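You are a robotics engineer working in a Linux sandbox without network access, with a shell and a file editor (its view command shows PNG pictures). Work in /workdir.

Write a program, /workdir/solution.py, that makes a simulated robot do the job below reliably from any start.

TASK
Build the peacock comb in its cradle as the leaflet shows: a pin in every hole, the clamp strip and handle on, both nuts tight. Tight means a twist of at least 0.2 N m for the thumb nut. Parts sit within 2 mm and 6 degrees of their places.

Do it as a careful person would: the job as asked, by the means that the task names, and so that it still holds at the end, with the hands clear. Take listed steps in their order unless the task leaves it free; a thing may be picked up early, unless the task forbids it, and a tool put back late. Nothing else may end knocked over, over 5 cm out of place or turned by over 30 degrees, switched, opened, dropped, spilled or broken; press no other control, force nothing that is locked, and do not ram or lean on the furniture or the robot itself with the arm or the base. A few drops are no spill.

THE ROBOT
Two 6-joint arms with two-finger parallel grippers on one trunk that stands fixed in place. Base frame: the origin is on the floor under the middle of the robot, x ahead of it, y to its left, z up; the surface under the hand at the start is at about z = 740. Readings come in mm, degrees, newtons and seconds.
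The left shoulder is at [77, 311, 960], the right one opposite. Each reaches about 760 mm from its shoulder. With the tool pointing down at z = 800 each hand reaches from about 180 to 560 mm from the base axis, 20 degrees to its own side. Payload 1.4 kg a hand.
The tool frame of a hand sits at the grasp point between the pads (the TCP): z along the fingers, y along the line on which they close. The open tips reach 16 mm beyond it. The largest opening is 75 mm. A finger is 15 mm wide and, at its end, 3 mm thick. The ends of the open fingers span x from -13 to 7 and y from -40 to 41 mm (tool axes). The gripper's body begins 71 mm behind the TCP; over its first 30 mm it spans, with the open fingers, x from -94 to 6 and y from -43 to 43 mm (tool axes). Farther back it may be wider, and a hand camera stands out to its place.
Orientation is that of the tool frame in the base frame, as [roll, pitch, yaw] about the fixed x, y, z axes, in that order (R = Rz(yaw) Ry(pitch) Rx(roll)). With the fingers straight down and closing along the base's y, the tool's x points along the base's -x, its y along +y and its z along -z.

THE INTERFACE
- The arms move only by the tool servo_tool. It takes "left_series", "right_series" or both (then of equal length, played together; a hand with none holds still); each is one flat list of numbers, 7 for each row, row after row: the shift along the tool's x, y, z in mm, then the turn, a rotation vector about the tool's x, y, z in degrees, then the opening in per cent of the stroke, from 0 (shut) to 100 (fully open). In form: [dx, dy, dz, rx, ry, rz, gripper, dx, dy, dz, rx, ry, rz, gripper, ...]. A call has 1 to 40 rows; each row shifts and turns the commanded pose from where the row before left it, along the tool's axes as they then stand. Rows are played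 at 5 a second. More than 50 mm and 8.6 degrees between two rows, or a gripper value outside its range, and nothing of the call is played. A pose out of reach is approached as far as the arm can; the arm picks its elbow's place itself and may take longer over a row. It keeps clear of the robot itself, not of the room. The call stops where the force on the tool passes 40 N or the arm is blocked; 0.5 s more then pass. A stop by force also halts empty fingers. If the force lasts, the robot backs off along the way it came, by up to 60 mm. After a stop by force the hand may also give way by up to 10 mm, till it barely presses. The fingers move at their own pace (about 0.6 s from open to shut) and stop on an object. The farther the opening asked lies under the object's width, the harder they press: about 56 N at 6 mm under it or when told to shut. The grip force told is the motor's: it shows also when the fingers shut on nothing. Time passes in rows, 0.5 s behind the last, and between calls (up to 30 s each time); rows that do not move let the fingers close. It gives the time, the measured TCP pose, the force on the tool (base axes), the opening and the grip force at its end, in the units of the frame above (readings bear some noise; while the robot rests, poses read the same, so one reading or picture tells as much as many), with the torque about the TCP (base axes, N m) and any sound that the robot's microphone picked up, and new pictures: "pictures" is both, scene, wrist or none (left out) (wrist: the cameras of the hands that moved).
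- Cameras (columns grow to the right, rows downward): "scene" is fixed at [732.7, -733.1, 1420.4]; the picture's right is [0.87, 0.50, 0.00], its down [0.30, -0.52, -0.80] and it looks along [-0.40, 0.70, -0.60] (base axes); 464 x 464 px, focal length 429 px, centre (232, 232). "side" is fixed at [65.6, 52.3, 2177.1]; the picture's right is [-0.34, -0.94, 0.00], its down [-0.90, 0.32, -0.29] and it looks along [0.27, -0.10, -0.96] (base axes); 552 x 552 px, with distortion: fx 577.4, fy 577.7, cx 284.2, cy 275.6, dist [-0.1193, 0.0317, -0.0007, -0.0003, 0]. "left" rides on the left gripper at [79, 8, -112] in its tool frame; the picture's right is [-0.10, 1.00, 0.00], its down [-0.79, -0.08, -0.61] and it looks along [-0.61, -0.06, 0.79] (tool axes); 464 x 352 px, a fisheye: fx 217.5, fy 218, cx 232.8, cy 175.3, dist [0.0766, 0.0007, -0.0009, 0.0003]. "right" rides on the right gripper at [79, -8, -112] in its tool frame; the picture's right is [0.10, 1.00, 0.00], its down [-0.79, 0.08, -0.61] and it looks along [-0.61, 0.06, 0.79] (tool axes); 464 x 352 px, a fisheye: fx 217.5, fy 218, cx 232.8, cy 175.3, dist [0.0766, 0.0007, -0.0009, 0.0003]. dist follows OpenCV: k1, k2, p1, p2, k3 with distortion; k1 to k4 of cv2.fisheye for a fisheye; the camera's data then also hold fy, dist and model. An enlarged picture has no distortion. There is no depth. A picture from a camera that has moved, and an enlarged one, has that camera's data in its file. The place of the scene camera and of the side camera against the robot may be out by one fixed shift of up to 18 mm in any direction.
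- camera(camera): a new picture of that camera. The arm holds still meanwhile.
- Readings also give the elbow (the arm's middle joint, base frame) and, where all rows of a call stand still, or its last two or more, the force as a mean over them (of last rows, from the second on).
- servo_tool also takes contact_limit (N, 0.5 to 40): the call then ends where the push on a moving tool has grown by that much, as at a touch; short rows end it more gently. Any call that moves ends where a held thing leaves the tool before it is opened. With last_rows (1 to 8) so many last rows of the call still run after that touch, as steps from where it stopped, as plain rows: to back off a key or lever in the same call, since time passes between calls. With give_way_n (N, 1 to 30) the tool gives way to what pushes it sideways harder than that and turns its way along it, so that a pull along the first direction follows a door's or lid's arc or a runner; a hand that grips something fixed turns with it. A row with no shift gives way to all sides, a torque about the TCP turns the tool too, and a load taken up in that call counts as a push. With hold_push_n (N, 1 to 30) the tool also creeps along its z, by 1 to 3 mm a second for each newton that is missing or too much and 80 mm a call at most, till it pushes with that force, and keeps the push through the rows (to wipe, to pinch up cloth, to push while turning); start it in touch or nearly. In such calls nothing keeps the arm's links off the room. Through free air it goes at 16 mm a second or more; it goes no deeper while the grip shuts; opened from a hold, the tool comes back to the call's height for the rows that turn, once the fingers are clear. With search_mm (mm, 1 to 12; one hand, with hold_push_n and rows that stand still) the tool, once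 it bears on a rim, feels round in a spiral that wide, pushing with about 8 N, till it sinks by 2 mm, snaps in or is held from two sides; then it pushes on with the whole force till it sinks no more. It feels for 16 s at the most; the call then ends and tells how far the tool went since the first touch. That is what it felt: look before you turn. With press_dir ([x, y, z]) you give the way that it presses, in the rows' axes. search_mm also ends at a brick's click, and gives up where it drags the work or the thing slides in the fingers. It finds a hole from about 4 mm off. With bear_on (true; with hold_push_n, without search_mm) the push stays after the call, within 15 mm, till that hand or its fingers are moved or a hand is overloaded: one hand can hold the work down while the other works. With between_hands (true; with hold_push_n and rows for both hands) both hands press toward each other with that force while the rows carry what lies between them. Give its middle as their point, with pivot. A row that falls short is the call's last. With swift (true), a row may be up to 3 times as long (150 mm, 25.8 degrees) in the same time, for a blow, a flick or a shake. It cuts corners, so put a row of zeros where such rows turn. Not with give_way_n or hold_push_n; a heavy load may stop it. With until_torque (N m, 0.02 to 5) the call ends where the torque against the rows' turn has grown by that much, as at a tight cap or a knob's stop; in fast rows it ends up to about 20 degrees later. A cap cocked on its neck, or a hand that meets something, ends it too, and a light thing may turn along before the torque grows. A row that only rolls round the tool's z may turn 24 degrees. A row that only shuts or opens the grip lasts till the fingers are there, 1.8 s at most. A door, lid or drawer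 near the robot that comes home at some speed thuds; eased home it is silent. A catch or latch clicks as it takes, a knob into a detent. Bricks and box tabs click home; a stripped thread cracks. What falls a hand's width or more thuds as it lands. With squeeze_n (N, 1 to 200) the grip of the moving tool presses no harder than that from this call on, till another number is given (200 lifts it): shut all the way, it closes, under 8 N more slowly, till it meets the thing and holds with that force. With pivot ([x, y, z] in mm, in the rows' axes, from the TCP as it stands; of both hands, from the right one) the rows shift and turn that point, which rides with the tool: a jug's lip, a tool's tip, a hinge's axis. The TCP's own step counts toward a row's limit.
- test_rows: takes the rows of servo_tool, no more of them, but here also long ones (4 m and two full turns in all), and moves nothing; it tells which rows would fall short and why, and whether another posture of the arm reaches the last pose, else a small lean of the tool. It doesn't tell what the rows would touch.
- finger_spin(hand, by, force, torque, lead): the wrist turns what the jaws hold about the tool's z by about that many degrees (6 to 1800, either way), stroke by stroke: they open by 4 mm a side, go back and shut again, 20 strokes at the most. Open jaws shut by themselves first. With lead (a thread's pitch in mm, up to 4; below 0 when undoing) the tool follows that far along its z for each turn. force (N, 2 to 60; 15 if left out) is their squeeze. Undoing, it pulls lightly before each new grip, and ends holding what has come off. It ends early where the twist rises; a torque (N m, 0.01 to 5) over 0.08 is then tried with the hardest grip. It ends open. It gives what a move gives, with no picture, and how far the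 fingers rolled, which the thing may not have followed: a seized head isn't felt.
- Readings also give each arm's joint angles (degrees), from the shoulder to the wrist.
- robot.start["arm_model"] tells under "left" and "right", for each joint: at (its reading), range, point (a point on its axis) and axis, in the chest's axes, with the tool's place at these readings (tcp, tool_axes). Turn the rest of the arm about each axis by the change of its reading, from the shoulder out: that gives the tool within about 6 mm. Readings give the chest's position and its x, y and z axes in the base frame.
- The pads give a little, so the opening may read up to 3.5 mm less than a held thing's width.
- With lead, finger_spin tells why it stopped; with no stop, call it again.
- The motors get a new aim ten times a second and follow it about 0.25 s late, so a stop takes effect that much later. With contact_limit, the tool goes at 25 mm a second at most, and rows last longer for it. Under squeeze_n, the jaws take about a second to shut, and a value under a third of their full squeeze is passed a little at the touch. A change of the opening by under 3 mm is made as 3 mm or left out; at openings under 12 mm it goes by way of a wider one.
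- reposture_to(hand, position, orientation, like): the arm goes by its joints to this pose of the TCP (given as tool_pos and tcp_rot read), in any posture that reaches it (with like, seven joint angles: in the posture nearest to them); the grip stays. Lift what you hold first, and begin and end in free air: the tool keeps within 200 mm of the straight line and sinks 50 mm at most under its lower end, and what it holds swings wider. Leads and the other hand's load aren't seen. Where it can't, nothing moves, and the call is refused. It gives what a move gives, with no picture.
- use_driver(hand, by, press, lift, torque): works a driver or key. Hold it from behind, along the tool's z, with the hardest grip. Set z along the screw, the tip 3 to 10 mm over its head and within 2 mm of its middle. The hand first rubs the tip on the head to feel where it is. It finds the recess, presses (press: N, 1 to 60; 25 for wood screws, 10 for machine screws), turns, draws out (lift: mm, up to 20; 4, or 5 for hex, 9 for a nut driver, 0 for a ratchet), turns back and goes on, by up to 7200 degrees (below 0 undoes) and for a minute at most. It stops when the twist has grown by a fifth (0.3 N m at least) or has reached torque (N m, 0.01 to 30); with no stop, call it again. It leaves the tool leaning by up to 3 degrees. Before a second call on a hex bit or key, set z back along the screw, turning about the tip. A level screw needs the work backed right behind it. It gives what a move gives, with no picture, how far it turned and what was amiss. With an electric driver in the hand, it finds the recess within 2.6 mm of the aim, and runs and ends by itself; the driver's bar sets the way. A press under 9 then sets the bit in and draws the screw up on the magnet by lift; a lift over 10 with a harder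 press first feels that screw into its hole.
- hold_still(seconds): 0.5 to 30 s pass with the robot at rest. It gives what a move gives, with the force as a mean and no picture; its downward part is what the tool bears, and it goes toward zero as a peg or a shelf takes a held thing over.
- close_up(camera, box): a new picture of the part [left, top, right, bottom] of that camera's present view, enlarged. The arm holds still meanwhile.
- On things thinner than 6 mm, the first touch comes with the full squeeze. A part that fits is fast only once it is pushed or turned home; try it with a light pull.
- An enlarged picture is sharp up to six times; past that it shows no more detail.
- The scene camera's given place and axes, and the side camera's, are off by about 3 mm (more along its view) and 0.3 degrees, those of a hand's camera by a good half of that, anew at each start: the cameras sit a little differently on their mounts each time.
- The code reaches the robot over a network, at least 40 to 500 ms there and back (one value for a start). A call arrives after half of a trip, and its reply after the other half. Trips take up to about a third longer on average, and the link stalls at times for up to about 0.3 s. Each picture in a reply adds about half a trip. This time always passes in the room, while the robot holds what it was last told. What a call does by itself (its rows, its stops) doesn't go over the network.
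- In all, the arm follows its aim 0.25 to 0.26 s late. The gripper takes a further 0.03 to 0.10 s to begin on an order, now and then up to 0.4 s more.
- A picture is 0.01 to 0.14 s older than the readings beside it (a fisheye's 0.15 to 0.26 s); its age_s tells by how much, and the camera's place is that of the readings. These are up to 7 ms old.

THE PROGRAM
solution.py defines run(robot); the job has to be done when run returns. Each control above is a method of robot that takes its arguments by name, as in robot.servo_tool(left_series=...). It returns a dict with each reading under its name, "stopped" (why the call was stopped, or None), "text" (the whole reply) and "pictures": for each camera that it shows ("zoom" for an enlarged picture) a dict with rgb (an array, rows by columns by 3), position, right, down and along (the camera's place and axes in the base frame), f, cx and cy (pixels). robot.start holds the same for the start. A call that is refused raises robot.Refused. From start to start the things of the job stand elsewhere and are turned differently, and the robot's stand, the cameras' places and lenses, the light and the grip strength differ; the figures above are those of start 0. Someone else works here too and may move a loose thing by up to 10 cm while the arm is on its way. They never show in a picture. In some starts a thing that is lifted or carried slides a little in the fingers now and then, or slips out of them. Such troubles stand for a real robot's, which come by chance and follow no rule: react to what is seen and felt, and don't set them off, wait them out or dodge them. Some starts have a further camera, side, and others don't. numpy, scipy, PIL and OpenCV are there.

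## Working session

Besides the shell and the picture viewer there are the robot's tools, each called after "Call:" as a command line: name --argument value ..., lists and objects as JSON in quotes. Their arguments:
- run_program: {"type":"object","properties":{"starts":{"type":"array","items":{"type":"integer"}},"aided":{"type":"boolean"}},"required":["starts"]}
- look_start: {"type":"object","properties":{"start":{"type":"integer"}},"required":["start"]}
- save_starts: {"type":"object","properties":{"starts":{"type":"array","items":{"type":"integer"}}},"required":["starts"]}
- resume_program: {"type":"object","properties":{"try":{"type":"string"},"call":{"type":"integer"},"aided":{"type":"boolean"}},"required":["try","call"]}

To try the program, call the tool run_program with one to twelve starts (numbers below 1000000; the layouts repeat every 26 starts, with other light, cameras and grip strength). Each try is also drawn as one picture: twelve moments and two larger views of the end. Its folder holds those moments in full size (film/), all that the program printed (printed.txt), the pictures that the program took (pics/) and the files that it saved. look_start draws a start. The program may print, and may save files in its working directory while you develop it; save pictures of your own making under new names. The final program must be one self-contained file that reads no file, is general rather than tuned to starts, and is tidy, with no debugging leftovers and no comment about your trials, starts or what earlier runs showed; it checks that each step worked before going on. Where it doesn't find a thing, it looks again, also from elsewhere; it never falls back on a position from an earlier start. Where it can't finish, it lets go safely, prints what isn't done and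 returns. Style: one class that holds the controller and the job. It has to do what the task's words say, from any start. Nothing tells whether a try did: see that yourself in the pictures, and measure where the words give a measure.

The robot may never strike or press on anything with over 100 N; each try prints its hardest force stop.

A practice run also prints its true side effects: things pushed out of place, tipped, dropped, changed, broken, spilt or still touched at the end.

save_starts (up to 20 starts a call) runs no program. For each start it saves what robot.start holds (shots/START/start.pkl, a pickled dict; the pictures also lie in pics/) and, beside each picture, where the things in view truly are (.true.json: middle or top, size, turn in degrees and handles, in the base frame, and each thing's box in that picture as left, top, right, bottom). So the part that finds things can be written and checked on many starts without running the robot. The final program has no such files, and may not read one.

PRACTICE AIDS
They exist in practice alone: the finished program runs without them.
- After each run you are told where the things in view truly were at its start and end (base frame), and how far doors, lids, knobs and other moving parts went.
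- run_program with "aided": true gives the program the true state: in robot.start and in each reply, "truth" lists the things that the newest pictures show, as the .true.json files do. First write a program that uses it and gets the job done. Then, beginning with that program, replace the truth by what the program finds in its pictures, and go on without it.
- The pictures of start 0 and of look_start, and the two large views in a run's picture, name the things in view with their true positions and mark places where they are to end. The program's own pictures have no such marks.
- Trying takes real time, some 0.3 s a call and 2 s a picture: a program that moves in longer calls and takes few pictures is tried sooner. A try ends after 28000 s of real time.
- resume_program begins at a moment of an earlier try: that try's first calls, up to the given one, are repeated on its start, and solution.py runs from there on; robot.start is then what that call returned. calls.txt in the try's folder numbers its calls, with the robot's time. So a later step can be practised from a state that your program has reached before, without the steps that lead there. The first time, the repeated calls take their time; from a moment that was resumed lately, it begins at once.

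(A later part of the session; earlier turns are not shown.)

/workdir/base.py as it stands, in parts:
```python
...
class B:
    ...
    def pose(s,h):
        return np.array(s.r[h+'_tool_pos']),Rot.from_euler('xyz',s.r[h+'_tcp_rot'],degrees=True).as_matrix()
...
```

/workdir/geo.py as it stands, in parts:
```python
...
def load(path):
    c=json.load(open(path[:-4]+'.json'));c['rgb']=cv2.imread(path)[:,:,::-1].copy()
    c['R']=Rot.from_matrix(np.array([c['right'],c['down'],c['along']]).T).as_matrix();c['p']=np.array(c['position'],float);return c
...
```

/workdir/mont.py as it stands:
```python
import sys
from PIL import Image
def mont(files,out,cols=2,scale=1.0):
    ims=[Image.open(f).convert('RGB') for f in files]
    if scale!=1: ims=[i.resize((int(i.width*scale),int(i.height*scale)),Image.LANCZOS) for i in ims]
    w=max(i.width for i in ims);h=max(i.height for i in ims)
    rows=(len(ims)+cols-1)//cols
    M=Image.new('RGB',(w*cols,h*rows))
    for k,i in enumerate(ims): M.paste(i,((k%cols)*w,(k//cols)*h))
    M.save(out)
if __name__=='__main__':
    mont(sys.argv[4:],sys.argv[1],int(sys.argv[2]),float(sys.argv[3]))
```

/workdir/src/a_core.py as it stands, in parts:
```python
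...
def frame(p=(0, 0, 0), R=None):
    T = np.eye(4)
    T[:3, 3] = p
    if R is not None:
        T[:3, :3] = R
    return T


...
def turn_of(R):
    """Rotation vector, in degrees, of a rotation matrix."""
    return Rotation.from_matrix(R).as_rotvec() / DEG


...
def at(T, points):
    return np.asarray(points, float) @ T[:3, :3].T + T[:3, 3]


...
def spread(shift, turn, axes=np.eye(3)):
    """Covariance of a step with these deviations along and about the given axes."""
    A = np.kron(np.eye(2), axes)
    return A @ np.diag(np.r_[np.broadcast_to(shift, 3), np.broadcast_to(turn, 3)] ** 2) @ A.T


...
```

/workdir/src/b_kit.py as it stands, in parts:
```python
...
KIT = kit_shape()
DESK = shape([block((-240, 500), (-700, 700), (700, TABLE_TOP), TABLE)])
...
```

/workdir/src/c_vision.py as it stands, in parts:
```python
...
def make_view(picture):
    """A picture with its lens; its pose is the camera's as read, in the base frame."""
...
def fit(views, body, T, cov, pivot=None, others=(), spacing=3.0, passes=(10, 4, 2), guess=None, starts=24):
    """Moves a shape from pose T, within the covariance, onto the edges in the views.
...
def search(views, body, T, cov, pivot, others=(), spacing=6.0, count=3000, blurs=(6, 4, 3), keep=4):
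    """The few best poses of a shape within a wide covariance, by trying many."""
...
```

```bash
cd /workdir && cat tmp/t1.py tmp/t3.py tmp/t5.py; cat solution.py | tail -80; ls runs runs/006_start5/pics | head -80
```

```text
exec(open('/workdir/dv.py').read())
out={}
for st,y0 in ((0,-20),(5,-70),(9,80)):
    d=f'runs/005_start{st}';L=[e for e in pickle.load(open(d+'/log.pkl','rb')) if e['h'] in e['pic']]
    files=sorted(f for f in glob.glob(d+'/pics/*.png') if ('right' in f or 'left' in f) and '000_' not in f)
    K=frame((511,y0,0));ims=[];res=[]
    for e,f in zip(L,files):
        h=e['h'];v=make_view(loadpic(f));T=inv(K)@tcp(e['r'],h);v.pose=inv(K)@v.pose
        v.hidden=[(hand_shape(e['r'][h+'_finger_gap']),T)]
        t0=time.time();piv=T[:3,3];cov=spread(7,3);oth=[(DESK,np.eye(4))]
        G=search([v],KIT,np.eye(4),cov,piv,oth);t1=time.time()
        rs=[fit([v],KIT,np.eye(4),cov,piv,oth,guess=g) for g in G[:2]];r=max(rs,key=lambda r:r.support)
        D=inv(r.pose);print(st,h,between(T,D@T,piv),'found %.2f n %d'%(r.found,r.count),np.sqrt(np.diag(r.cov)),'%.2f %.2f'%(t1-t0,time.time()-t1))
        v.pose=D@v.pose;v.hidden=[(v.hidden[0][0],D@T)]
        ims.append(draw(v,[(KIT,np.eye(4))],oth));res.append(dict(h=h,f=f,r=e['r'],true=D@T,cam=v.pose,cov=r.cov,found=r.found,cmd=e['cmd'],K=K))
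    out[st]=res
    if st==5: save([ims[i] for i in (0,3,6,9,13,16)],'tmp/a.png',2)
pickle.dump(out,open('tmp/cal.pkl','wb'))
exec(open('/workdir/dv.py').read())
from kin import Kin
from scipy.optimize import least_squares
cal=pickle.load(open('tmp/cal.pkl','rb'))
for st in cal:
  s=pickle.load(open(f'shots/{st}/start.pkl','rb'))
  for h in ('right','left'):
    k=Kin(s['arm_model'][h],np.array(s['chest position']))
    A=[];b=[];W=[];TT=[]
    for e in cal[st]:
        if e['h']!=h: continue
        q=np.array(e['r'][h+'_joint angles'])[[0,1,3,4,5,6]];p,R,J,P=k.fk(q);T=inv(e['K'])@tcp(e['r'],h)
        Jd=J.copy();Jd[:3]*=DEG
        ax=J[3:].T
        ms=[(1,1.2,(P[1]+P[2])/2),(2,1.3,(P[2]+P[3])/2),(3,.45,P[4]),(4,.4,P[5]),(5,.7,p+R@[-44,0,-90])]
        tau=np.array([sum(m*np.cross(c-P[j],[0,0,-9.81e-3])@ax[j] for i,m,c in ms if i>=j) for j in range(6)])
        qc,_=k.ik(*e['cmd'],q);lag=qc-q
        A.append(dict(off=Jd,sag=Jd*tau,sgn=Jd*np.tanh(tau/.1),lag=Jd*np.clip(lag/.3,-1,1),mount=np.kron(np.eye(2),R)[:,:3],mrot=np.kron(np.eye(2),R)[:,3:],base=np.eye(6)[:,:3],q=Jd*(q-[0,45,80,40,90,0])/50))
        b.append(between(T,e['true'],T[:3,3]));W.append(np.linalg.cholesky(np.linalg.inv(e['cov']+spread(.15,.03))).T);TT.append(tau)
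    for use in (['off','mount'],['off','mount','sag'],['off','mount','sag','lag'],['off','mount','sag','sgn'],['off','mount','sag','q'],['off','mount','sag','base','mrot','lag','q','sgn']):
        M=[np.hstack([a[u] for u in use]) for a in A];pr=np.concatenate([np.ones(A[0][u].shape[1])/dict(off=2,mount=2,sag=.5,lag=.3,base=2,mrot=.3,q=.5,sgn=.5)[u] for u in use])
        AA=np.vstack([w@m for w,m in zip(W,M)]+[np.diag(pr)]);bb=np.concatenate([w@x for w,x in zip(W,b)]+[pr*0])
        x=np.linalg.lstsq(AA,bb,rcond=None)[0];r=np.array([y-m@x for y,m in zip(b,M)])
        print(st,h,'+'.join(use),'rms',np.sqrt((r**2).mean(0)),'chi %.2f'%np.sqrt(((AA@x-bb)**2).mean()), x if len(use)in(3,) else (x[-6:] if len(use)==4 else ''))
print(np.array(TT)[::4])
exec(open('/workdir/dv.py').read())
L=pickle.load(open('runs/007_start0/log.pkl','rb'));s=pickle.load(open('shots/0/start.pkl','rb'));h='right'
ch=make_chain(s['arm_model'][h],np.array(s['chest position']));K=frame((511,-20,0));I=np.eye(4)
def qof(r):
    q=np.array(r[h+'_joint angles'])[JOINTS];T,J,_=forward(ch,q);e=between(T,tcp(r,h),T[:3,3]);W=1/np.array([.08,.08,.08,.04,.04,.04])
    A=np.r_[J*W[:,None],np.eye(6)/.03];return q+np.linalg.lstsq(A,np.r_[e*W,np.zeros(6)],rcond=None)[0]
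Q=np.array([qof(e['r']) for e in L[1:]]);A=np.array([e['tag'][2] for e in L[1:]]);Jn=np.array([e['tag'][0] for e in L[1:]])
im=np.full((1000,1800,3),255,np.uint8)
D0=None
for j in range(6):
    m=Jn==j;a=A[m,j];q=Q[m,j];ox,oy=(j%3)*600,(j//3)*500
    for g in np.arange(-2,2.1,.5): cv2.line(im,(ox,int(oy+250-g*120)),(ox+590,int(oy+250-g*120)),(0,0,0) if g==0 else (200,200,200))
    for k in range(6):
        e=(Q-A)[m,k];pts=np.c_[ox+np.arange(len(e))*8.5+5,oy+250-e*120].astype(np.int32)
        cv2.polylines(im,[pts],False,(0,0,255) if k==j else (170,220,170),2 if k==j else 1)
    print(j,'dq',np.diff(q)[:39].round(2));print('   rest err',(q-a)[40:])
    out=[]
    for e,qq in zip([e for e,mm in zip(L[1:],m) if mm],Q[m]):
        if h in e['r'].get('pictures',{}):
            v=make_view(e['r']['pictures'][h]);T=inv(K)@tcp(e['r'],h);v.pose=inv(K)@v.pose;v.hidden=[(hand_shape(22),T)];piv=T[:3,3];oth=[(DESK,I)]
            if D0 is None: D0=search([v],KIT,I,spread(7,3),piv,oth)[0]
            r=fit([v],KIT,I,spread(7,3),piv,oth,guess=D0);D0=r.pose
            d=between(T,inv(r.pose)@T,piv);J=forward(ch,qq)[1];W=np.linalg.inv(r.cov);out.append((qq[j],J[:,j]@W@d/(J[:,j]@W@J[:,j])))
    if out: o=np.array(out);print('   read',o[:,0]-o[0,0]);print('   true-read',o[:,1]-o[0,1])
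cv2.imwrite('tmp/a.png',im)
    return np.concatenate(scores)


def search(views, body, T, cov, pivot, others=(), spacing=6.0, count=3000, blurs=(6, 4, 3), keep=4):
    """The few best poses of a shape within a wide covariance, by trying many."""
    random = np.random.default_rng(0)
    lines = [outline(v, body, T, [*others, *getattr(v, 'hidden', ())], spacing) for v in views]
    steps = random.multivariate_normal(np.zeros(6), cov, count)
    for index, blur in enumerate(blurs):
        if index:
            parents = np.repeat(steps[:count // 100], 30, 0)
            steps = np.r_[steps[:count // 100], parents + random.multivariate_normal(np.zeros(6), cov, len(parents)) * 0.35 ** index]
        motions = np.tile(np.eye(4), (len(steps), 1, 1))
        motions[:, :3, :3] = spin(steps[:, 3:])
        motions[:, :3, 3] = pivot + steps[:, :3] - motions[:, :3, :3] @ pivot
        order = np.argsort(-sum(rate(v, line, motions, blur) for v, line in zip(views, lines)))
        steps, motions = steps[order], motions[order]
    return [M @ T for M in motions[:keep]]


# ---------------------------------------------------------------- the arm's chain

JOINTS = [0, 1, 3, 4, 5, 6]


def make_chain(model, chest):
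    return SimpleNamespace(
        zero=np.array(model['at'])[JOINTS], limits=np.array(model['range'])[JOINTS],
        points=np.array(model['point'])[JOINTS] + chest, axes=unit(np.array(model['axis'])[JOINTS]),
        tool=frame(np.array(model['tcp']) + chest, Rotation.from_matrix(np.array(model['tool_axes']).T).as_matrix()))


def forward(chain, q):
    """Tool pose, its step for one degree of each joint, and the points on the joints' axes."""
    T, points, axes = np.eye(4), [], []
    for R, point, axis in zip(spin(chain.axes * (q - chain.zero)[:, None]), chain.points, chain.axes):
        points.append(at(T, point))
        axes.append(T[:3, :3] @ axis)
        T = T @ frame(point - R @ point, R)
    T = T @ chain.tool
    return T, np.r_[np.cross(axes, T[:3, 3] - np.array(points)).T * DEG, np.array(axes).T], np.array(points)


def inverse(chain, goal, q, margin=0.0):
    """Joint angles for a tool pose, from a guess; and by how much they miss it."""
    weight = np.array([1, 1, 1, 4, 4, 4.0])
    low, high = chain.limits[:, 0] + margin, chain.limits[:, 1] - margin
    low[2] = max(low[2], 5 * margin)
    for _ in range(40):
        T, J, _ = forward(chain, q)
        miss = between(T, goal, T[:3, 3]) * weight
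        if np.linalg.norm(miss) < 0.01:
            break
        J = J * weight[:, None]
        step = np.linalg.solve(J.T @ J + 0.01 * np.eye(6), J.T @ miss)
        q = np.clip(q + step * min(1, 20 / np.abs(step).max()), low, high)
    return q, np.linalg.norm(miss)


import pickle
def run(robot):
    h='right';r=robot.start
    ch=make_chain(r['arm_model'][h],np.array(r['chest position']))
    def tcp(r): return frame(r[h+'_tool_pos'],Rotation.from_euler('xyz',r[h+'_tcp_rot'],degrees=True).as_matrix())
    cmd=tcp(r);log=[]
    def play(Ts,tag,still=1,**kw):
        nonlocal cmd
        rows=[]
        for T in Ts+[Ts[-1]]*still:
            D=inv(cmd)@T;rows+=[*D[:3,3],*turn_of(D[:3,:3]),30];cmd=T
        r=robot.servo_tool(**{h+'_series':[float(x) for x in rows]},**kw)
        log.append(dict(tag=tag,cmd=cmd,r=r));return r
    G=frame((511,-80,885),lean(25,30));st=between(cmd,G,cmd[:3,3]);c0=cmd
    play([nudge(st*t,c0[:3,3])@c0 for t in np.linspace(0,1,20)[1:]],'go',pictures='wrist')
    q,_=inverse(ch,G,ch.zero)
    for j in range(6):
        for k,d in enumerate([.15]*14+[-.15]*26+[1.]*4+[-1.]*4+[.4]*8+[-.4]*8+[3,-3,1.8]):
            q=q.copy();q[j]+=d
            play([forward(ch,q)[0]],(j,d,q),pictures='wrist' if j in (0,4,5) and k%2==1 and k<40 else 'none')
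    pickle.dump(log,open('log.pkl','wb'))
runs:
002_start0
004_start0
005_start0
005_start5
005_start9
006_start5
007_start0

runs/006_start5/pics:
000_left.json
000_left.png
000_right.json
000_right.png
000_scene.json
000_scene.png
000_side.json
000_side.png
004_left.json
004_left.png
005_zoom.json
005_zoom.png
008_left.json
008_left.png
009_zoom.json
009_zoom.png
010_zoom.json
010_zoom.png
013_left.json
013_left.png
014_zoom.json
014_zoom.png
015_left.json
015_left.png
017_zoom.json
017_zoom.png
018_left.json
018_left.png
019_zoom.json
019_zoom.png
020_zoom.json
020_zoom.png
```

```bash
cd /workdir && python3 mont.py tmp/a.png 3 1 runs/006_start5/pics/00[4-9]*.png runs/006_start5/pics/01*.png; python3 mont.py tmp/b.png 2 1.5 start0/pics/000_scene.png start0/pics/000_side.png start0/pics/000_left.png start0/pics/000_right.png; cat shots/0/pics/000_scene.true.json | head -120
```

```text
{"time_s": 0.0, "things": [{"name": "comb pin", "centre": [531.0, 180.0, 788.0], "size": [12.0, 12.0, 62.0], "yaw": -90.0, "tilt": 0, "foot_top_z": [757.0, 819.0]}, {"name": "comb pin", "centre": [531.0, 222.0, 788.0], "size": [12.0, 12.0, 62.0], "yaw": -90.0, "tilt": 0, "foot_top_z": [757.0, 819.0]}, {"name": "comb pin", "centre": [531.0, 264.0, 788.0], "size": [12.0, 12.0, 62.0], "yaw": -90.0, "tilt": 0, "foot_top_z": [757.0, 819.0]}, {"name": "comb pin", "centre": [531.0, 306.0, 788.0], "size": [12.0, 12.0, 62.0], "yaw": -90.0, "tilt": 0, "foot_top_z": [757.0, 819.0]}, {"name": "comb pin", "centre": [531.0, -220.0, 788.0], "size": [12.0, 12.0, 62.0], "yaw": -90.0, "tilt": 0, "foot_top_z": [757.0, 819.0], "box": [271, 318, 278, 327]}, {"name": "comb pin", "centre": [531.0, -262.0, 788.0], "size": [12.0, 12.0, 62.0], "yaw": -90.0, "tilt": 0, "foot_top_z": [757.0, 819.0], "box": [261,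 333, 268, 342]}, {"name": "comb pin", "centre": [531.0, -304.0, 788.0], "size": [12.0, 12.0, 62.0], "yaw": -90.0, "tilt": 0, "foot_top_z": [757.0, 819.0], "box": [251, 350, 258, 359]}, {"name": "comb pin", "centre": [531.0, -346.0, 788.0], "size": [12.0, 12.0, 62.0], "yaw": -90.0, "tilt": 0, "foot_top_z": [757.0, 819.0], "box": [239, 367, 246, 377]}, {"name": "clamp strip", "centre": [406.0, 180.0, 765.0], "size": [250.0, 38.0, 8.0], "yaw": -90.0, "tilt": 0, "foot_top_z": [761.0, 769.0], "box": [269, 195, 318, 247]}, {"name": "comb handle", "centre": [406.0, -220.0, 775.0], "size": [242.0, 22.0, 44.0], "yaw": -90.0, "tilt": 0, "foot_top_z": [753.0, 797.0], "box": [180, 282, 250, 363]}, {"name": "thumb nut", "centre": [428.0, -66.0, 760.0], "size": [26.0, 26.0, 15.0], "yaw": 125.0, "tilt": 0, "foot_top_z": [753.0, 768.0], "box": [256, 270, 267, 281]}, {"name": "thumb nut", "centre": [456.0, -192.0, 760.0], "size": [26.0, 26.0, 15.0], "yaw": -65.0, "tilt": 0, "foot_top_z": [753.0, 768.0], "box": [240, 310, 252, 322]}]}
```

View /workdir/tmp/a.png

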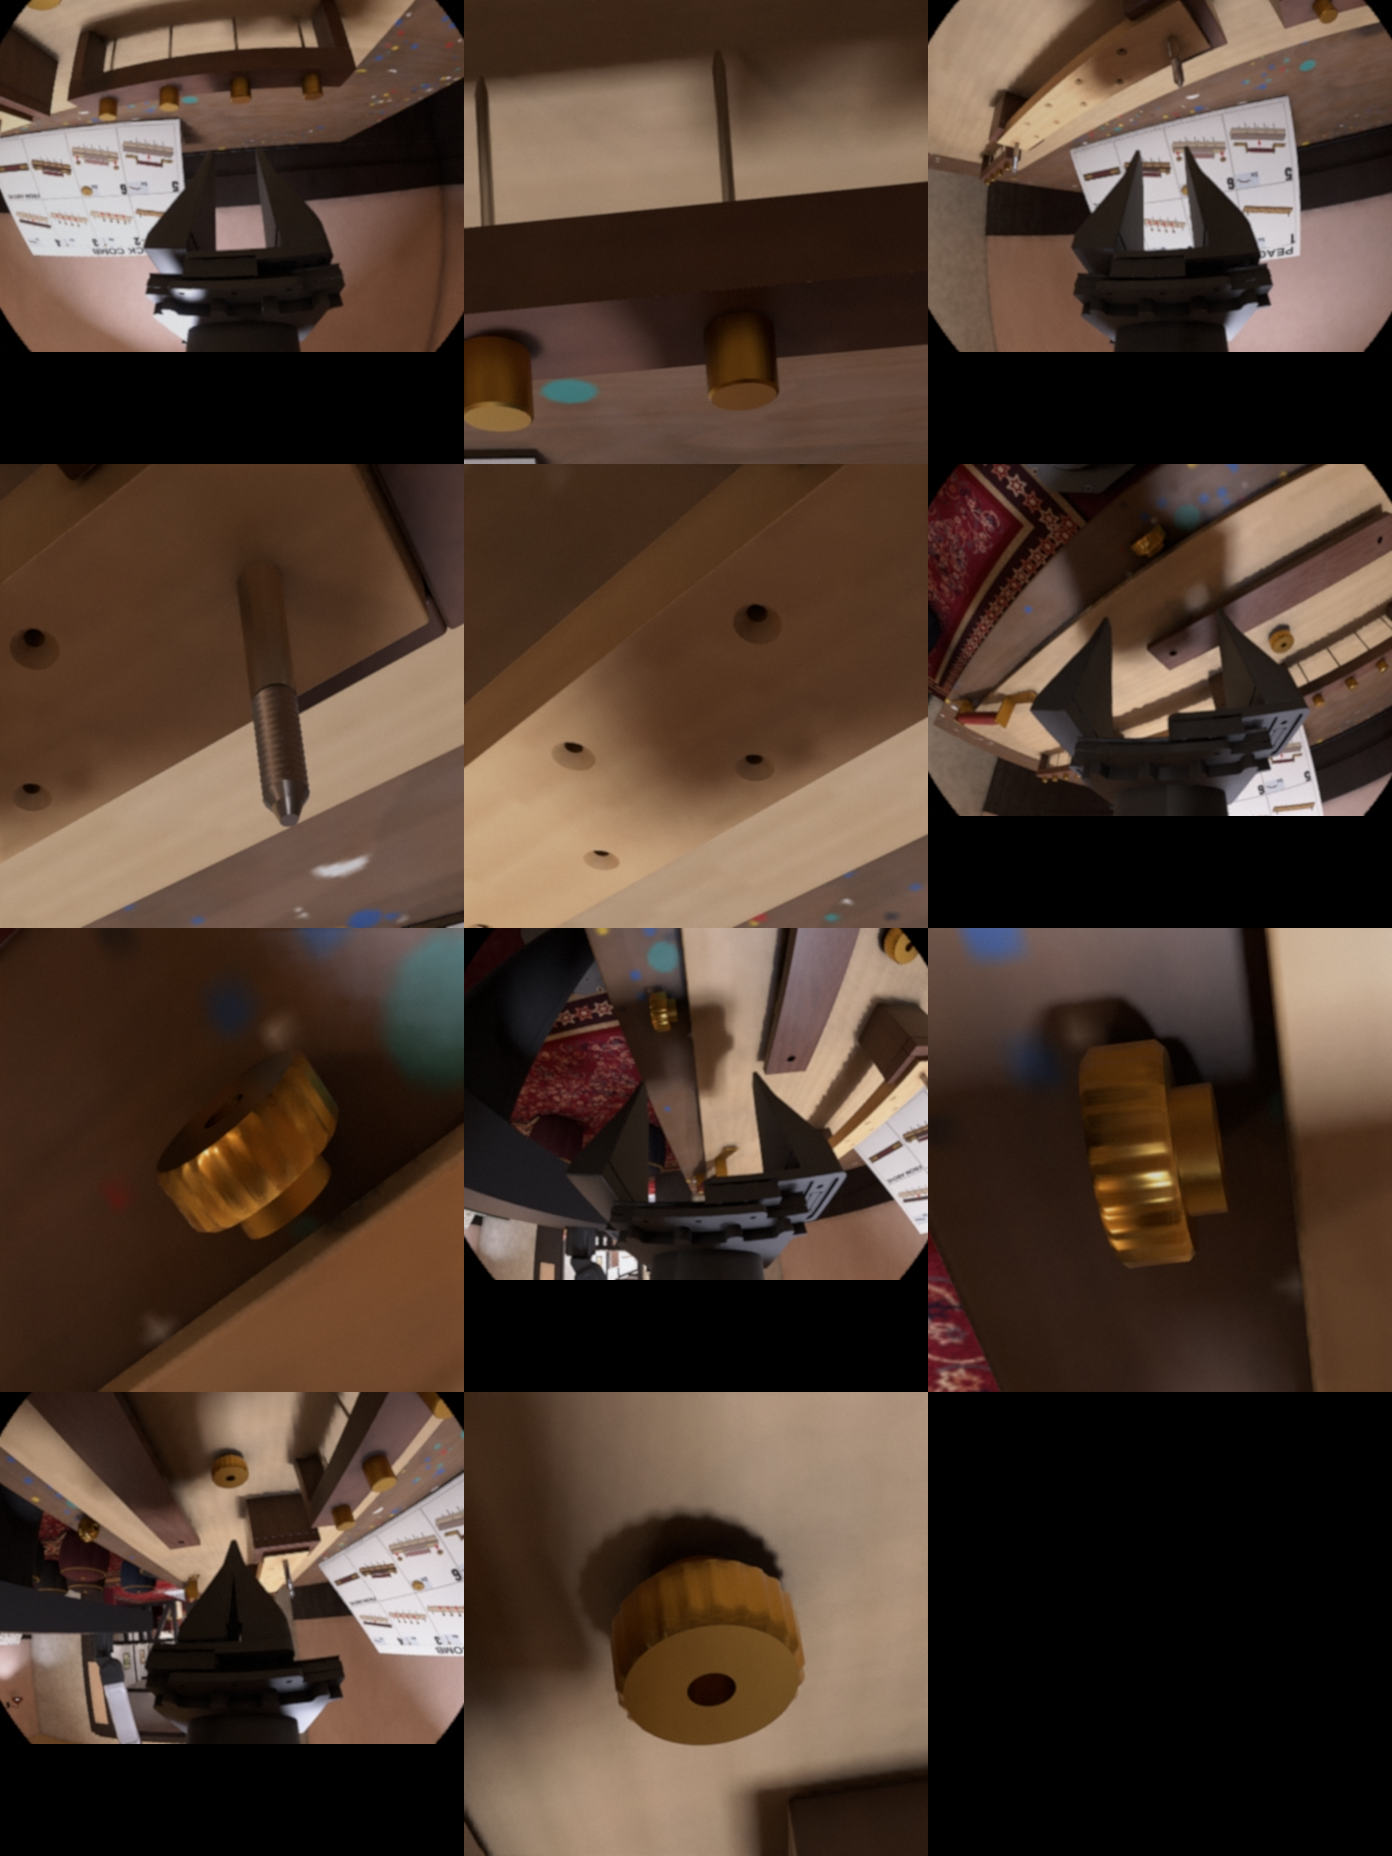

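View /workdir/tmp/b.png

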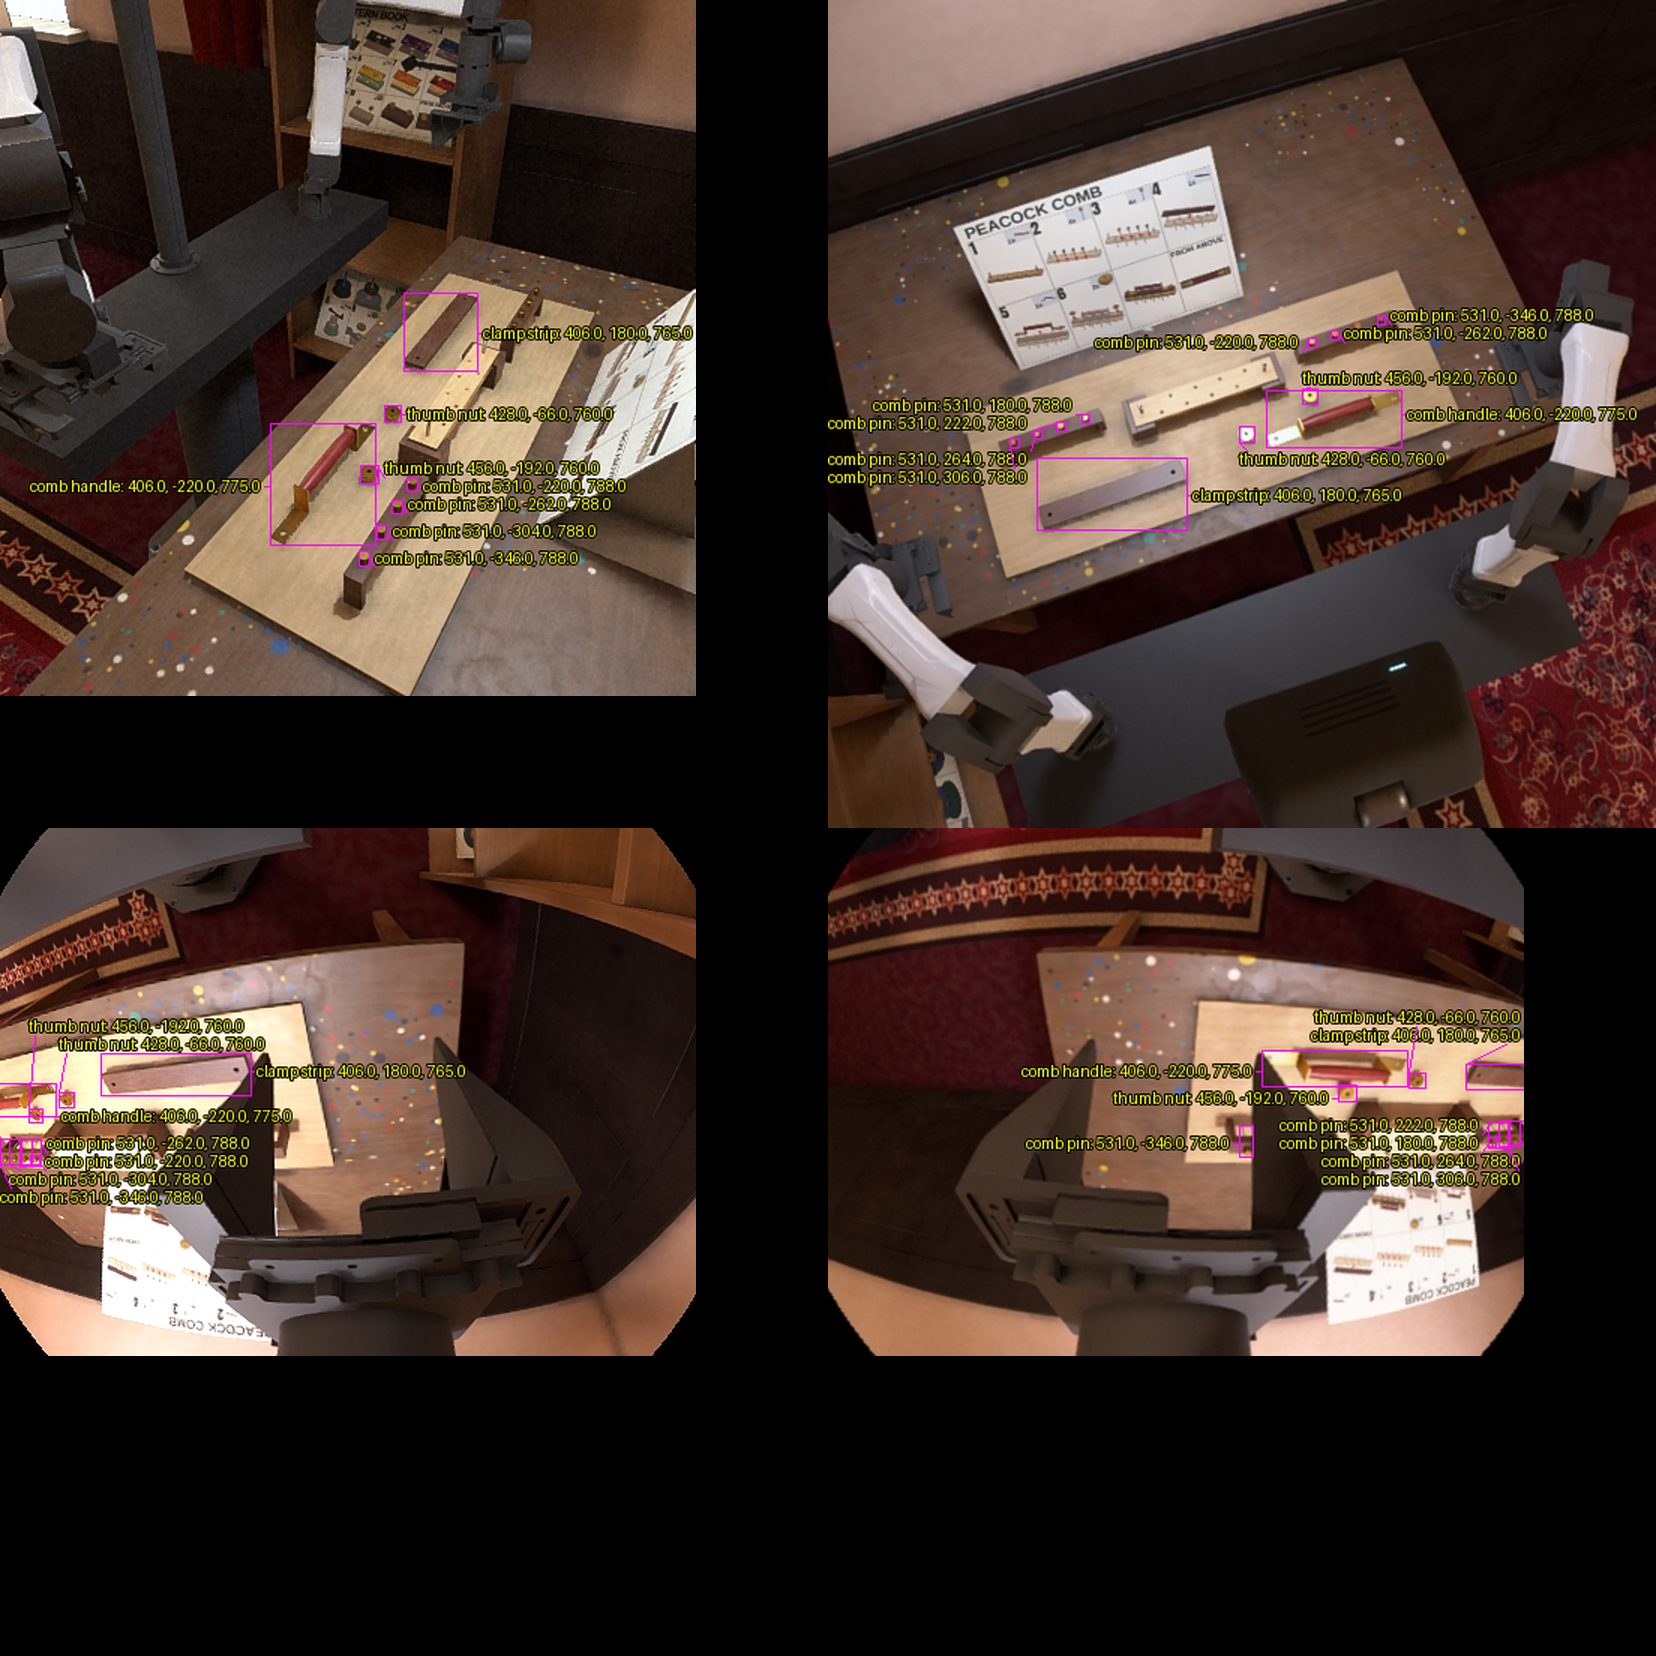

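```bash
cd /workdir && python3 tmp/t5.py; python3 -c "
import pickle,numpy as np
np.set_printoptions(precision=2,suppress=True,linewidth=200)
s=pickle.load(open('shots/0/start.pkl','rb'))
for k,v in s['arm_model']['right'].items(): print(k,np.array(v))
L=pickle.load(open('runs/007_start0/log.pkl','rb'));print(L[5]['r']['text']);print(L[5]['r'].keys())
"
```

```text
0 dq [ 0.07  0.2   0.19  0.12  0.12  0.11  0.16  0.18  0.11  0.11  0.23  0.17  0.04 -0.01 -0.05 -0.06 -0.09 -0.06 -0.08 -0.12 -0.26 -0.08 -0.17 -0.08 -0.12 -0.25 -0.07 -0.1  -0.22 -0.11 -0.23 -0.14 -0.11 -0.15 -0.14 -0.15
 -0.11 -0.21 -0.1 ]
   rest err [-0.23 -0.23 -0.16 -0.2   0.28  0.12  0.14  0.19  0.   -0.29 -0.23 -0.27 -0.22 -0.17 -0.16 -0.22 -0.03  0.25  0.26  0.26  0.28  0.23  0.19  0.21 -0.24  0.2  -0.3 ]
   read [ 0.    0.39  0.63  0.9   1.18  1.53  1.74  1.67  1.52  1.38  1.    0.74  0.54  0.22 -0.09 -0.43 -0.68 -0.98 -1.23 -1.54]
   true-read [ 0.   -0.01 -0.04 -0.02 -0.04 -0.03 -0.05  0.05  0.18  0.3   0.29  0.26  0.29  0.29  0.29  0.32  0.32  0.32  0.35  0.31]
1 dq [ 0.    0.05  0.01  0.15  0.07  0.1   0.01  0.55  0.    0.01  0.48  0.05  0.01 -0.01 -0.01  0.02 -0.01 -0.01  0.02 -0.04  0.02  0.    0.01 -0.02 -0.04  0.01 -0.04 -0.35 -0.04 -0.11  0.02 -0.46 -0.06 -0.   -0.33 -0.12
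 -0.06 -0.34  0.02]
   rest err [ 0.1  -0.84 -0.8  -0.84  0.13  0.97  1.    1.1   0.71  0.3  -0.06 -0.48 -0.86 -0.91 -0.83 -0.93 -0.52 -0.15  0.22  0.64  1.02  1.26  1.09  1.1  -1.05  1.35 -0.35]
2 dq [ 0.15  0.05  0.17  0.01  0.38  0.02  0.33  0.01  0.01  0.5  -0.    0.08  0.33  0.   -0.01 -0.   -0.26 -0.15 -0.14 -0.17 -0.17 -0.12 -0.21 -0.25  0.04 -0.06 -0.1  -0.4  -0.3  -0.03 -0.06 -0.08 -0.31 -0.3  -0.03  0.02
 -0.   -0.19 -0.01]
   rest err [-0.41 -0.43 -0.59 -0.51  0.46  0.47  0.73  0.38 -0.02 -0.34 -0.53 -0.44 -0.75 -0.33 -0.24 -0.24  0.07  0.38  0.17  0.14  0.45  0.55  0.47  0.65 -0.16  0.34 -0.37]
3 dq [ 0.04 -0.   -0.02  0.69 -0.    0.    0.01 -0.01  0.68  0.04 -0.03  0.14  0.   -0.    0.    0.07 -0.06  0.    0.04 -0.   -0.28  0.   -0.11 -0.   -0.06  0.   -0.81  0.   -0.   -0.23 -0.16  0.04 -0.18 -0.1  -0.   -0.88
  0.   -0.4  -0.01]
   rest err [-0.44 -0.42 -0.12 -0.55  0.25  0.95  0.49  0.86  0.29 -0.1  -0.2  -0.59 -0.54 -0.21 -0.65 -0.44 -0.03  0.28  0.7   0.41  0.8   0.7   0.7   0.76 -0.52  0.7  -0.26]
4 dq [ 0.    0.19  0.    0.37 -0.   -0.01  0.4   0.01  0.3  -0.   -0.01  0.2   0.31  0.    0.    0.   -0.   -0.   -0.3   0.   -0.09  0.01 -0.37 -0.    0.05 -0.38  0.   -0.3   0.   -0.36  0.   -0.33  0.   -0.3   0.    0.
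 -0.3   0.   -0.3 ]
   rest err [ 0.14  0.06 -0.16 -0.46  0.25  0.45  0.64  0.64  0.26  0.14 -0.13 -0.26 -0.36 -0.46 -0.05 -0.46 -0.04  0.29  0.46  0.48  0.53  0.57  0.67  0.74 -0.16  0.48 -0.23]
   read [ 0.    0.19  0.56  0.95  1.26  1.25  1.76  1.77  1.76  1.46  1.37  1.    1.05  0.67  0.37  0.   -0.33 -0.63 -0.93 -1.23]
   true-read [ 0.   -0.01  0.01 -0.17 -0.01 -0.14 -0.07  0.03  0.17  0.12  0.26  0.17  0.23  0.19  0.16  0.2   0.19  0.18  0.21  0.19]
5 dq [-0.01  0.02  0.03  0.    0.48  0.    0.    0.51  0.    0.    0.5  -0.    0.06  0.   -0.08  0.01  0.   -0.    0.   -0.23  0.   -0.06 -0.22  0.   -0.28 -0.   -0.22  0.   -0.28 -0.28 -0.03 -0.22  0.03 -0.28  0.   -0.23
 -0.22  0.   -0.29]
   rest err [-0.16 -0.45 -0.52 -0.35  0.24  0.44  0.54  0.52  0.16 -0.24 -0.43 -0.63 -0.37 -0.66 -0.43 -0.18  0.17  0.23  0.63  0.45  0.57  0.46  0.65  0.55 -0.56  0.44 -0.36]
   read [ 0.    0.04  0.53  0.53  1.04  1.54  1.6   1.52  1.53  1.53  1.3   1.02  0.74  0.52  0.23 -0.08 -0.27 -0.55 -1.   -1.29]
   true-read [ 0.   -0.02  0.01 -0.   -0.07  0.05 -0.02  0.   -0.01 -0.03  0.05  0.09  0.03  0.03 -0.04 -0.03 -0.01  0.04  0.03 -0.01]
at [-34.1    4.61   0.    92.53  82.3   90.66 -33.86]
range [[-148.  173.]
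 [ -88.  118.]
 [   0.    0.]
 [   2.  175.]
 [ -88.   88.]
 [   2.  178.]
 [-118.  118.]]
point [[  60.  -300.   -40.9]
 [  76.6 -311.2    0. ]
 [  76.6 -311.2    0. ]
 [  94.1 -323.1  263.1]
 [ 301.6 -463.5  292.3]
 [ 334.9 -486.1  218.7]
 [ 302.3 -464.5  183. ]]
axis [[ 0.    0.    1.  ]
 [ 0.56  0.83  0.  ]
 [ 0.    0.    0.  ]
 [ 0.56  0.83  0.  ]
 [ 0.56  0.83  0.  ]
 [-0.83  0.56 -0.01]
 [ 0.   -0.02 -1.  ]]
slides [False False False False False False False]
tcp [ 258.5 -466.3   51.9]
tool_axes [[-1.    0.   -0.  ]
 [ 0.    1.   -0.02]
 [ 0.   -0.02 -1.  ]]
time_s: 11.1
left_tool_pos: [265.4, 457.3, 1010.4]
left_tcp_rot: [179.0, -0.2, -179.7]
left_ft_force: [0.6, -0.7, -0.5]
left_moment: [0.03, 0.0, 0.01]
left_finger_gap: 75.1
left_grasp_force: 0.0
left_joint angles: [-31.8, 5.0, 0.0, 92.5, 82.2, 90.9, -31.5]
left_elbow: [96.0, 323.0, 1222.9]
right_tool_pos: [508.4, -76.8, 888.3]
right_tcp_rot: [179.8, 30.1, -154.6]
right_ft_force: [-3.4, -2.3, 0.0]
right_moment: [-0.01, 0.0, 0.03]
right_finger_gap: 22.9
right_grasp_force: 0.0
right_joint angles: [26.5, 35.4, 0.0, 81.4, 33.2, 90.4, 1.0]
right_elbow: [214.9, -222.8, 1175.0]
right joints allow a turn about the tool's z of: [120.0, -120.0]
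chest position: [-0.1, -0.0, 960.0]
chest axes: [[1.0, 0.0, 0.0], [0.0, 1.0, 0.0], [0.0, 0.0, 1.0]]
dict_keys(['stopped', 'text', 'time_s', 'left_tool_pos', 'left_tcp_rot', 'left_ft_force', 'left_moment', 'left_finger_gap', 'left_grasp_force', 'left_joint angles', 'left_elbow', 'right_tool_pos', 'right_tcp_rot', 'right_ft_force', 'right_moment', 'right_finger_gap', 'right_grasp_force', 'right_joint angles', 'right_elbow', "right joints allow a turn about the tool's z of", 'chest position', 'chest axes', 'pictures'])
```

View /workdir/tmp/a.png

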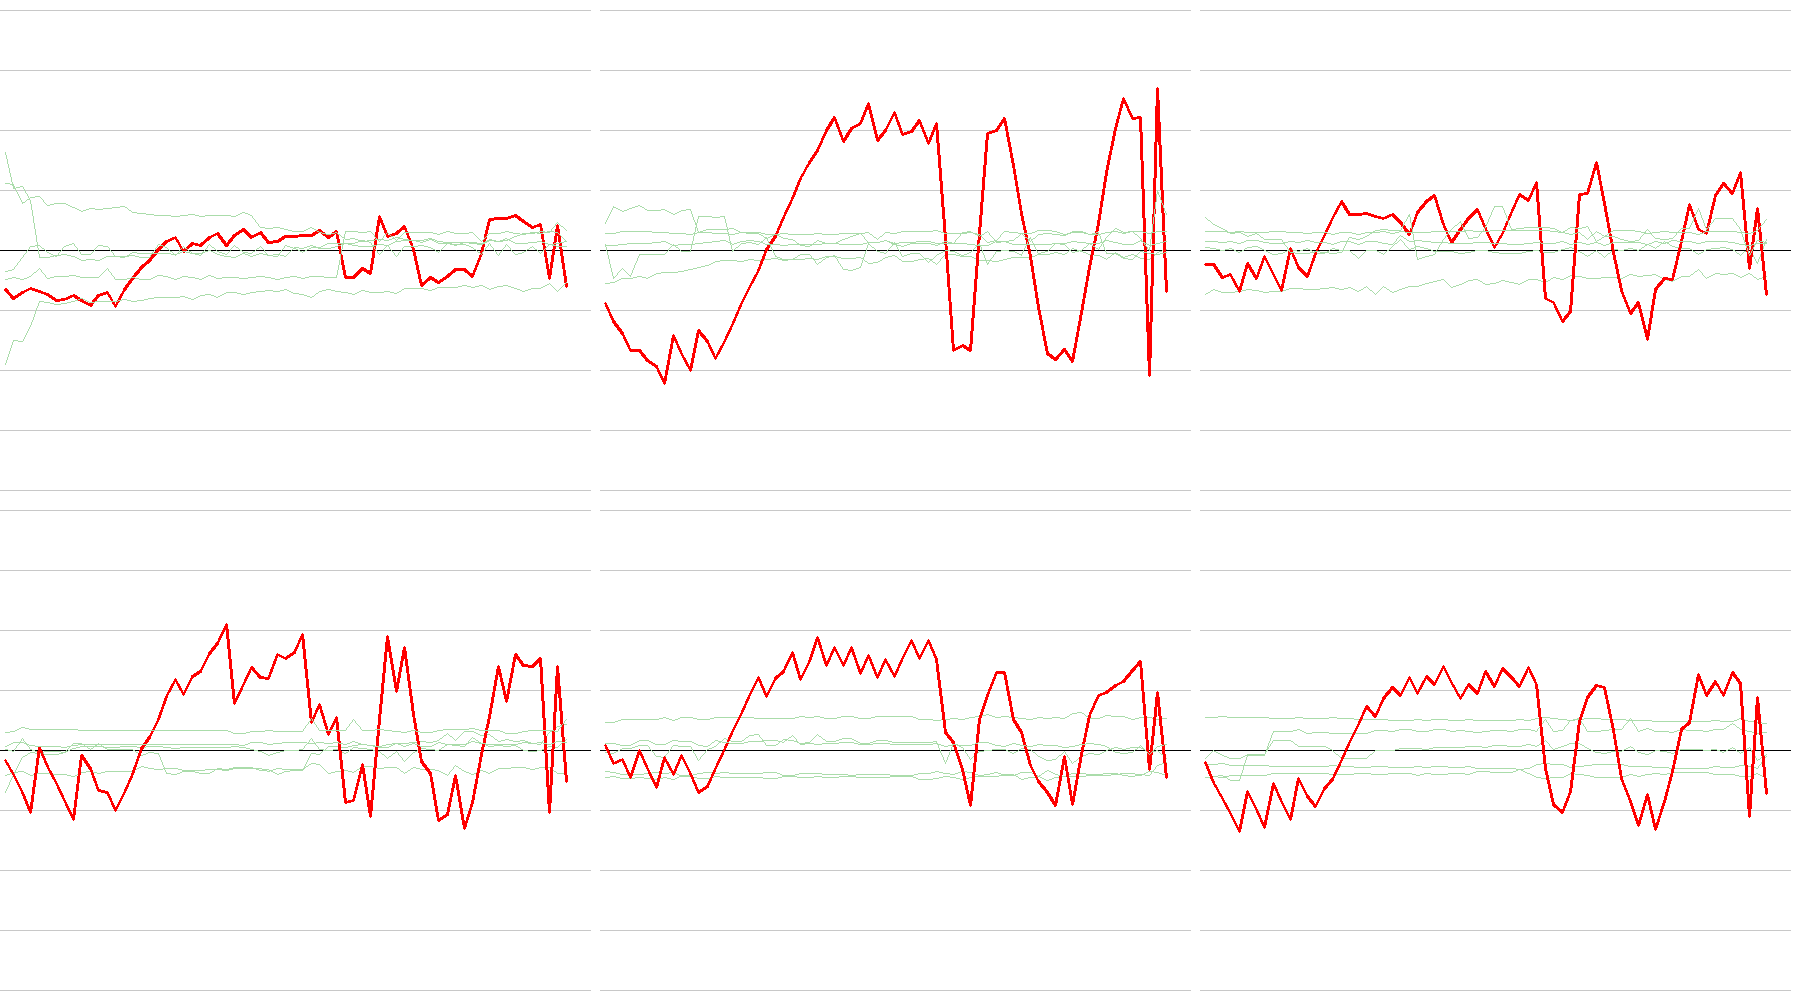

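```bash
cd /workdir && cat > tmp/t6.py <<'EOF'
exec(open('/workdir/dv.py').read())
I=np.eye(4)
for st in range(16):
    s=pickle.load(open(f'shots/{st}/start.pkl','rb'))
    tr=[t for f in glob.glob(f'shots/{st}/pics/*.true.json') for t in json.load(open(f))['things'] if t['name']=='clamp strip']
    y0=tr[0]['centre'][1]-200 if tr else None
    V={k:make_view(p) for k,p in s['pictures'].items()}
    out=[]
    for names in (['scene'],[k for k in V if k in('scene','side')]):
        t0=time.time();T=frame((480,0,0));piv=np.array([480,0,780.]);vs=[V[k] for k in names]
        G=search(vs,KIT,T,spread((60,90,4),(.2,.2,10)),piv,[(DESK,T)],count=12000,blurs=(8,5,3))
        r=fit(vs[:1],KIT,G[0],spread(8,(.3,.3,1)),at(G[0],[0,0,780]),[(DESK,G[0])])
        out.append('%s %s yaw %.1f f %.2f n %d t %.1f'%(len(names),at(r.pose,[0,0,780])-[511,y0 or 0,780],turn_of(r.pose[:3,:3])[2],r.found,r.count,time.time()-t0))
    print(st,y0,*out,sep=' | ')
EOF
python3 tmp/t6.py
```

```text
0 | -20.0 | 1 [-1.54 -0.69 -8.75] yaw 0.1 f 0.77 n 694 t 2.2 | 2 [-1.6  -0.33 -9.22] yaw 0.0 f 0.77 n 689 t 4.8
1 | -20.0 | 1 [  3.12   6.01 -14.04] yaw 0.3 f 0.64 n 625 t 2.4 | 2 [  3.     5.91 -13.58] yaw 0.3 f 0.64 n 622 t 5.3
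2 | 30.0 | 1 [ -5.87   6.35 -14.22] yaw 0.2 f 0.67 n 753 t 2.4 | 2 [ -5.76   6.66 -14.76] yaw 0.3 f 0.67 n 751 t 5.5
3 | 30.0 | 1 [ -3.73  -1.09 -16.33] yaw 0.2 f 0.72 n 640 t 2.2 | 2 [ -3.73  -1.02 -16.46] yaw 0.2 f 0.72 n 644 t 4.7
4 | -20.0 | 1 [ -1.24   0.1  -13.68] yaw -0.2 f 0.64 n 716 t 2.4 | 2 [ -1.18  -0.01 -13.83] yaw -0.2 f 0.64 n 717 t 5.3
5 | -70.0 | 1 [ 5.41  2.64 -5.98] yaw 0.1 f 0.71 n 624 t 2.2 | 2 [ 5.53  2.7  -6.14] yaw 0.1 f 0.71 n 634 t 5.0
6 | 30.0 | 1 [ 1.48 -5.06 -7.59] yaw -0.0 f 0.71 n 738 t 2.3 | 2 [ 1.46 -5.   -7.51] yaw -0.0 f 0.71 n 734 t 4.8
7 | 30.0 | 1 [ -1.47   5.16 -14.58] yaw -0.2 f 0.68 n 738 t 2.3 | 2 [ -1.46   5.19 -14.65] yaw -0.2 f 0.68 n 734 t 4.7
8 | 30.0 | 1 [ -5.39   2.14 -11.27] yaw -0.2 f 0.66 n 680 t 2.4 | 2 [ -5.32   2.1  -11.4 ] yaw -0.2 f 0.66 n 679 t 5.3
9 | 80.0 | 1 [10.88 -0.45 -3.65] yaw -0.2 f 0.63 n 642 t 2.8 | 2 [10.57 -0.68 -2.97] yaw -0.2 f 0.62 n 641 t 4.8
10 | 80.0 | 1 [  8.2   -3.33 -10.53] yaw 0.4 f 0.73 n 728 t 3.0 | 2 [  8.18  -3.33 -10.52] yaw 0.4 f 0.73 n 727 t 5.2
11 | 30.0 | 1 [  0.34  -0.   -20.57] yaw 0.0 f 0.77 n 755 t 2.5 | 2 [  0.33  -0.04 -20.52] yaw 0.0 f 0.77 n 750 t 5.1
12 | -70.0 | 1 [ -2.91   2.6  -11.71] yaw 0.2 f 0.76 n 850 t 3.2 | 2 [ -2.97   2.6  -12.14] yaw 0.1 f 0.76 n 855 t 5.4
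13 | 30.0 | 1 [-3.57 -7.24 -7.68] yaw -0.1 f 0.68 n 775 t 2.9 | 2 [-3.06 -6.44 -9.21] yaw -0.0 f 0.68 n 872 t 5.6
14 | -70.0 | 1 [ 0.82  3.17 -6.69] yaw 0.1 f 0.77 n 781 t 2.8 | 2 [ 0.2   4.27 -8.77] yaw 0.0 f 0.74 n 945 t 5.6
15 | 30.0 | 1 [  4.89  -2.13 -10.64] yaw -0.2 f 0.76 n 735 t 2.6 | 2 [  4.9   -2.03 -10.73] yaw -0.2 f 0.76 n 736 t 5.4
```

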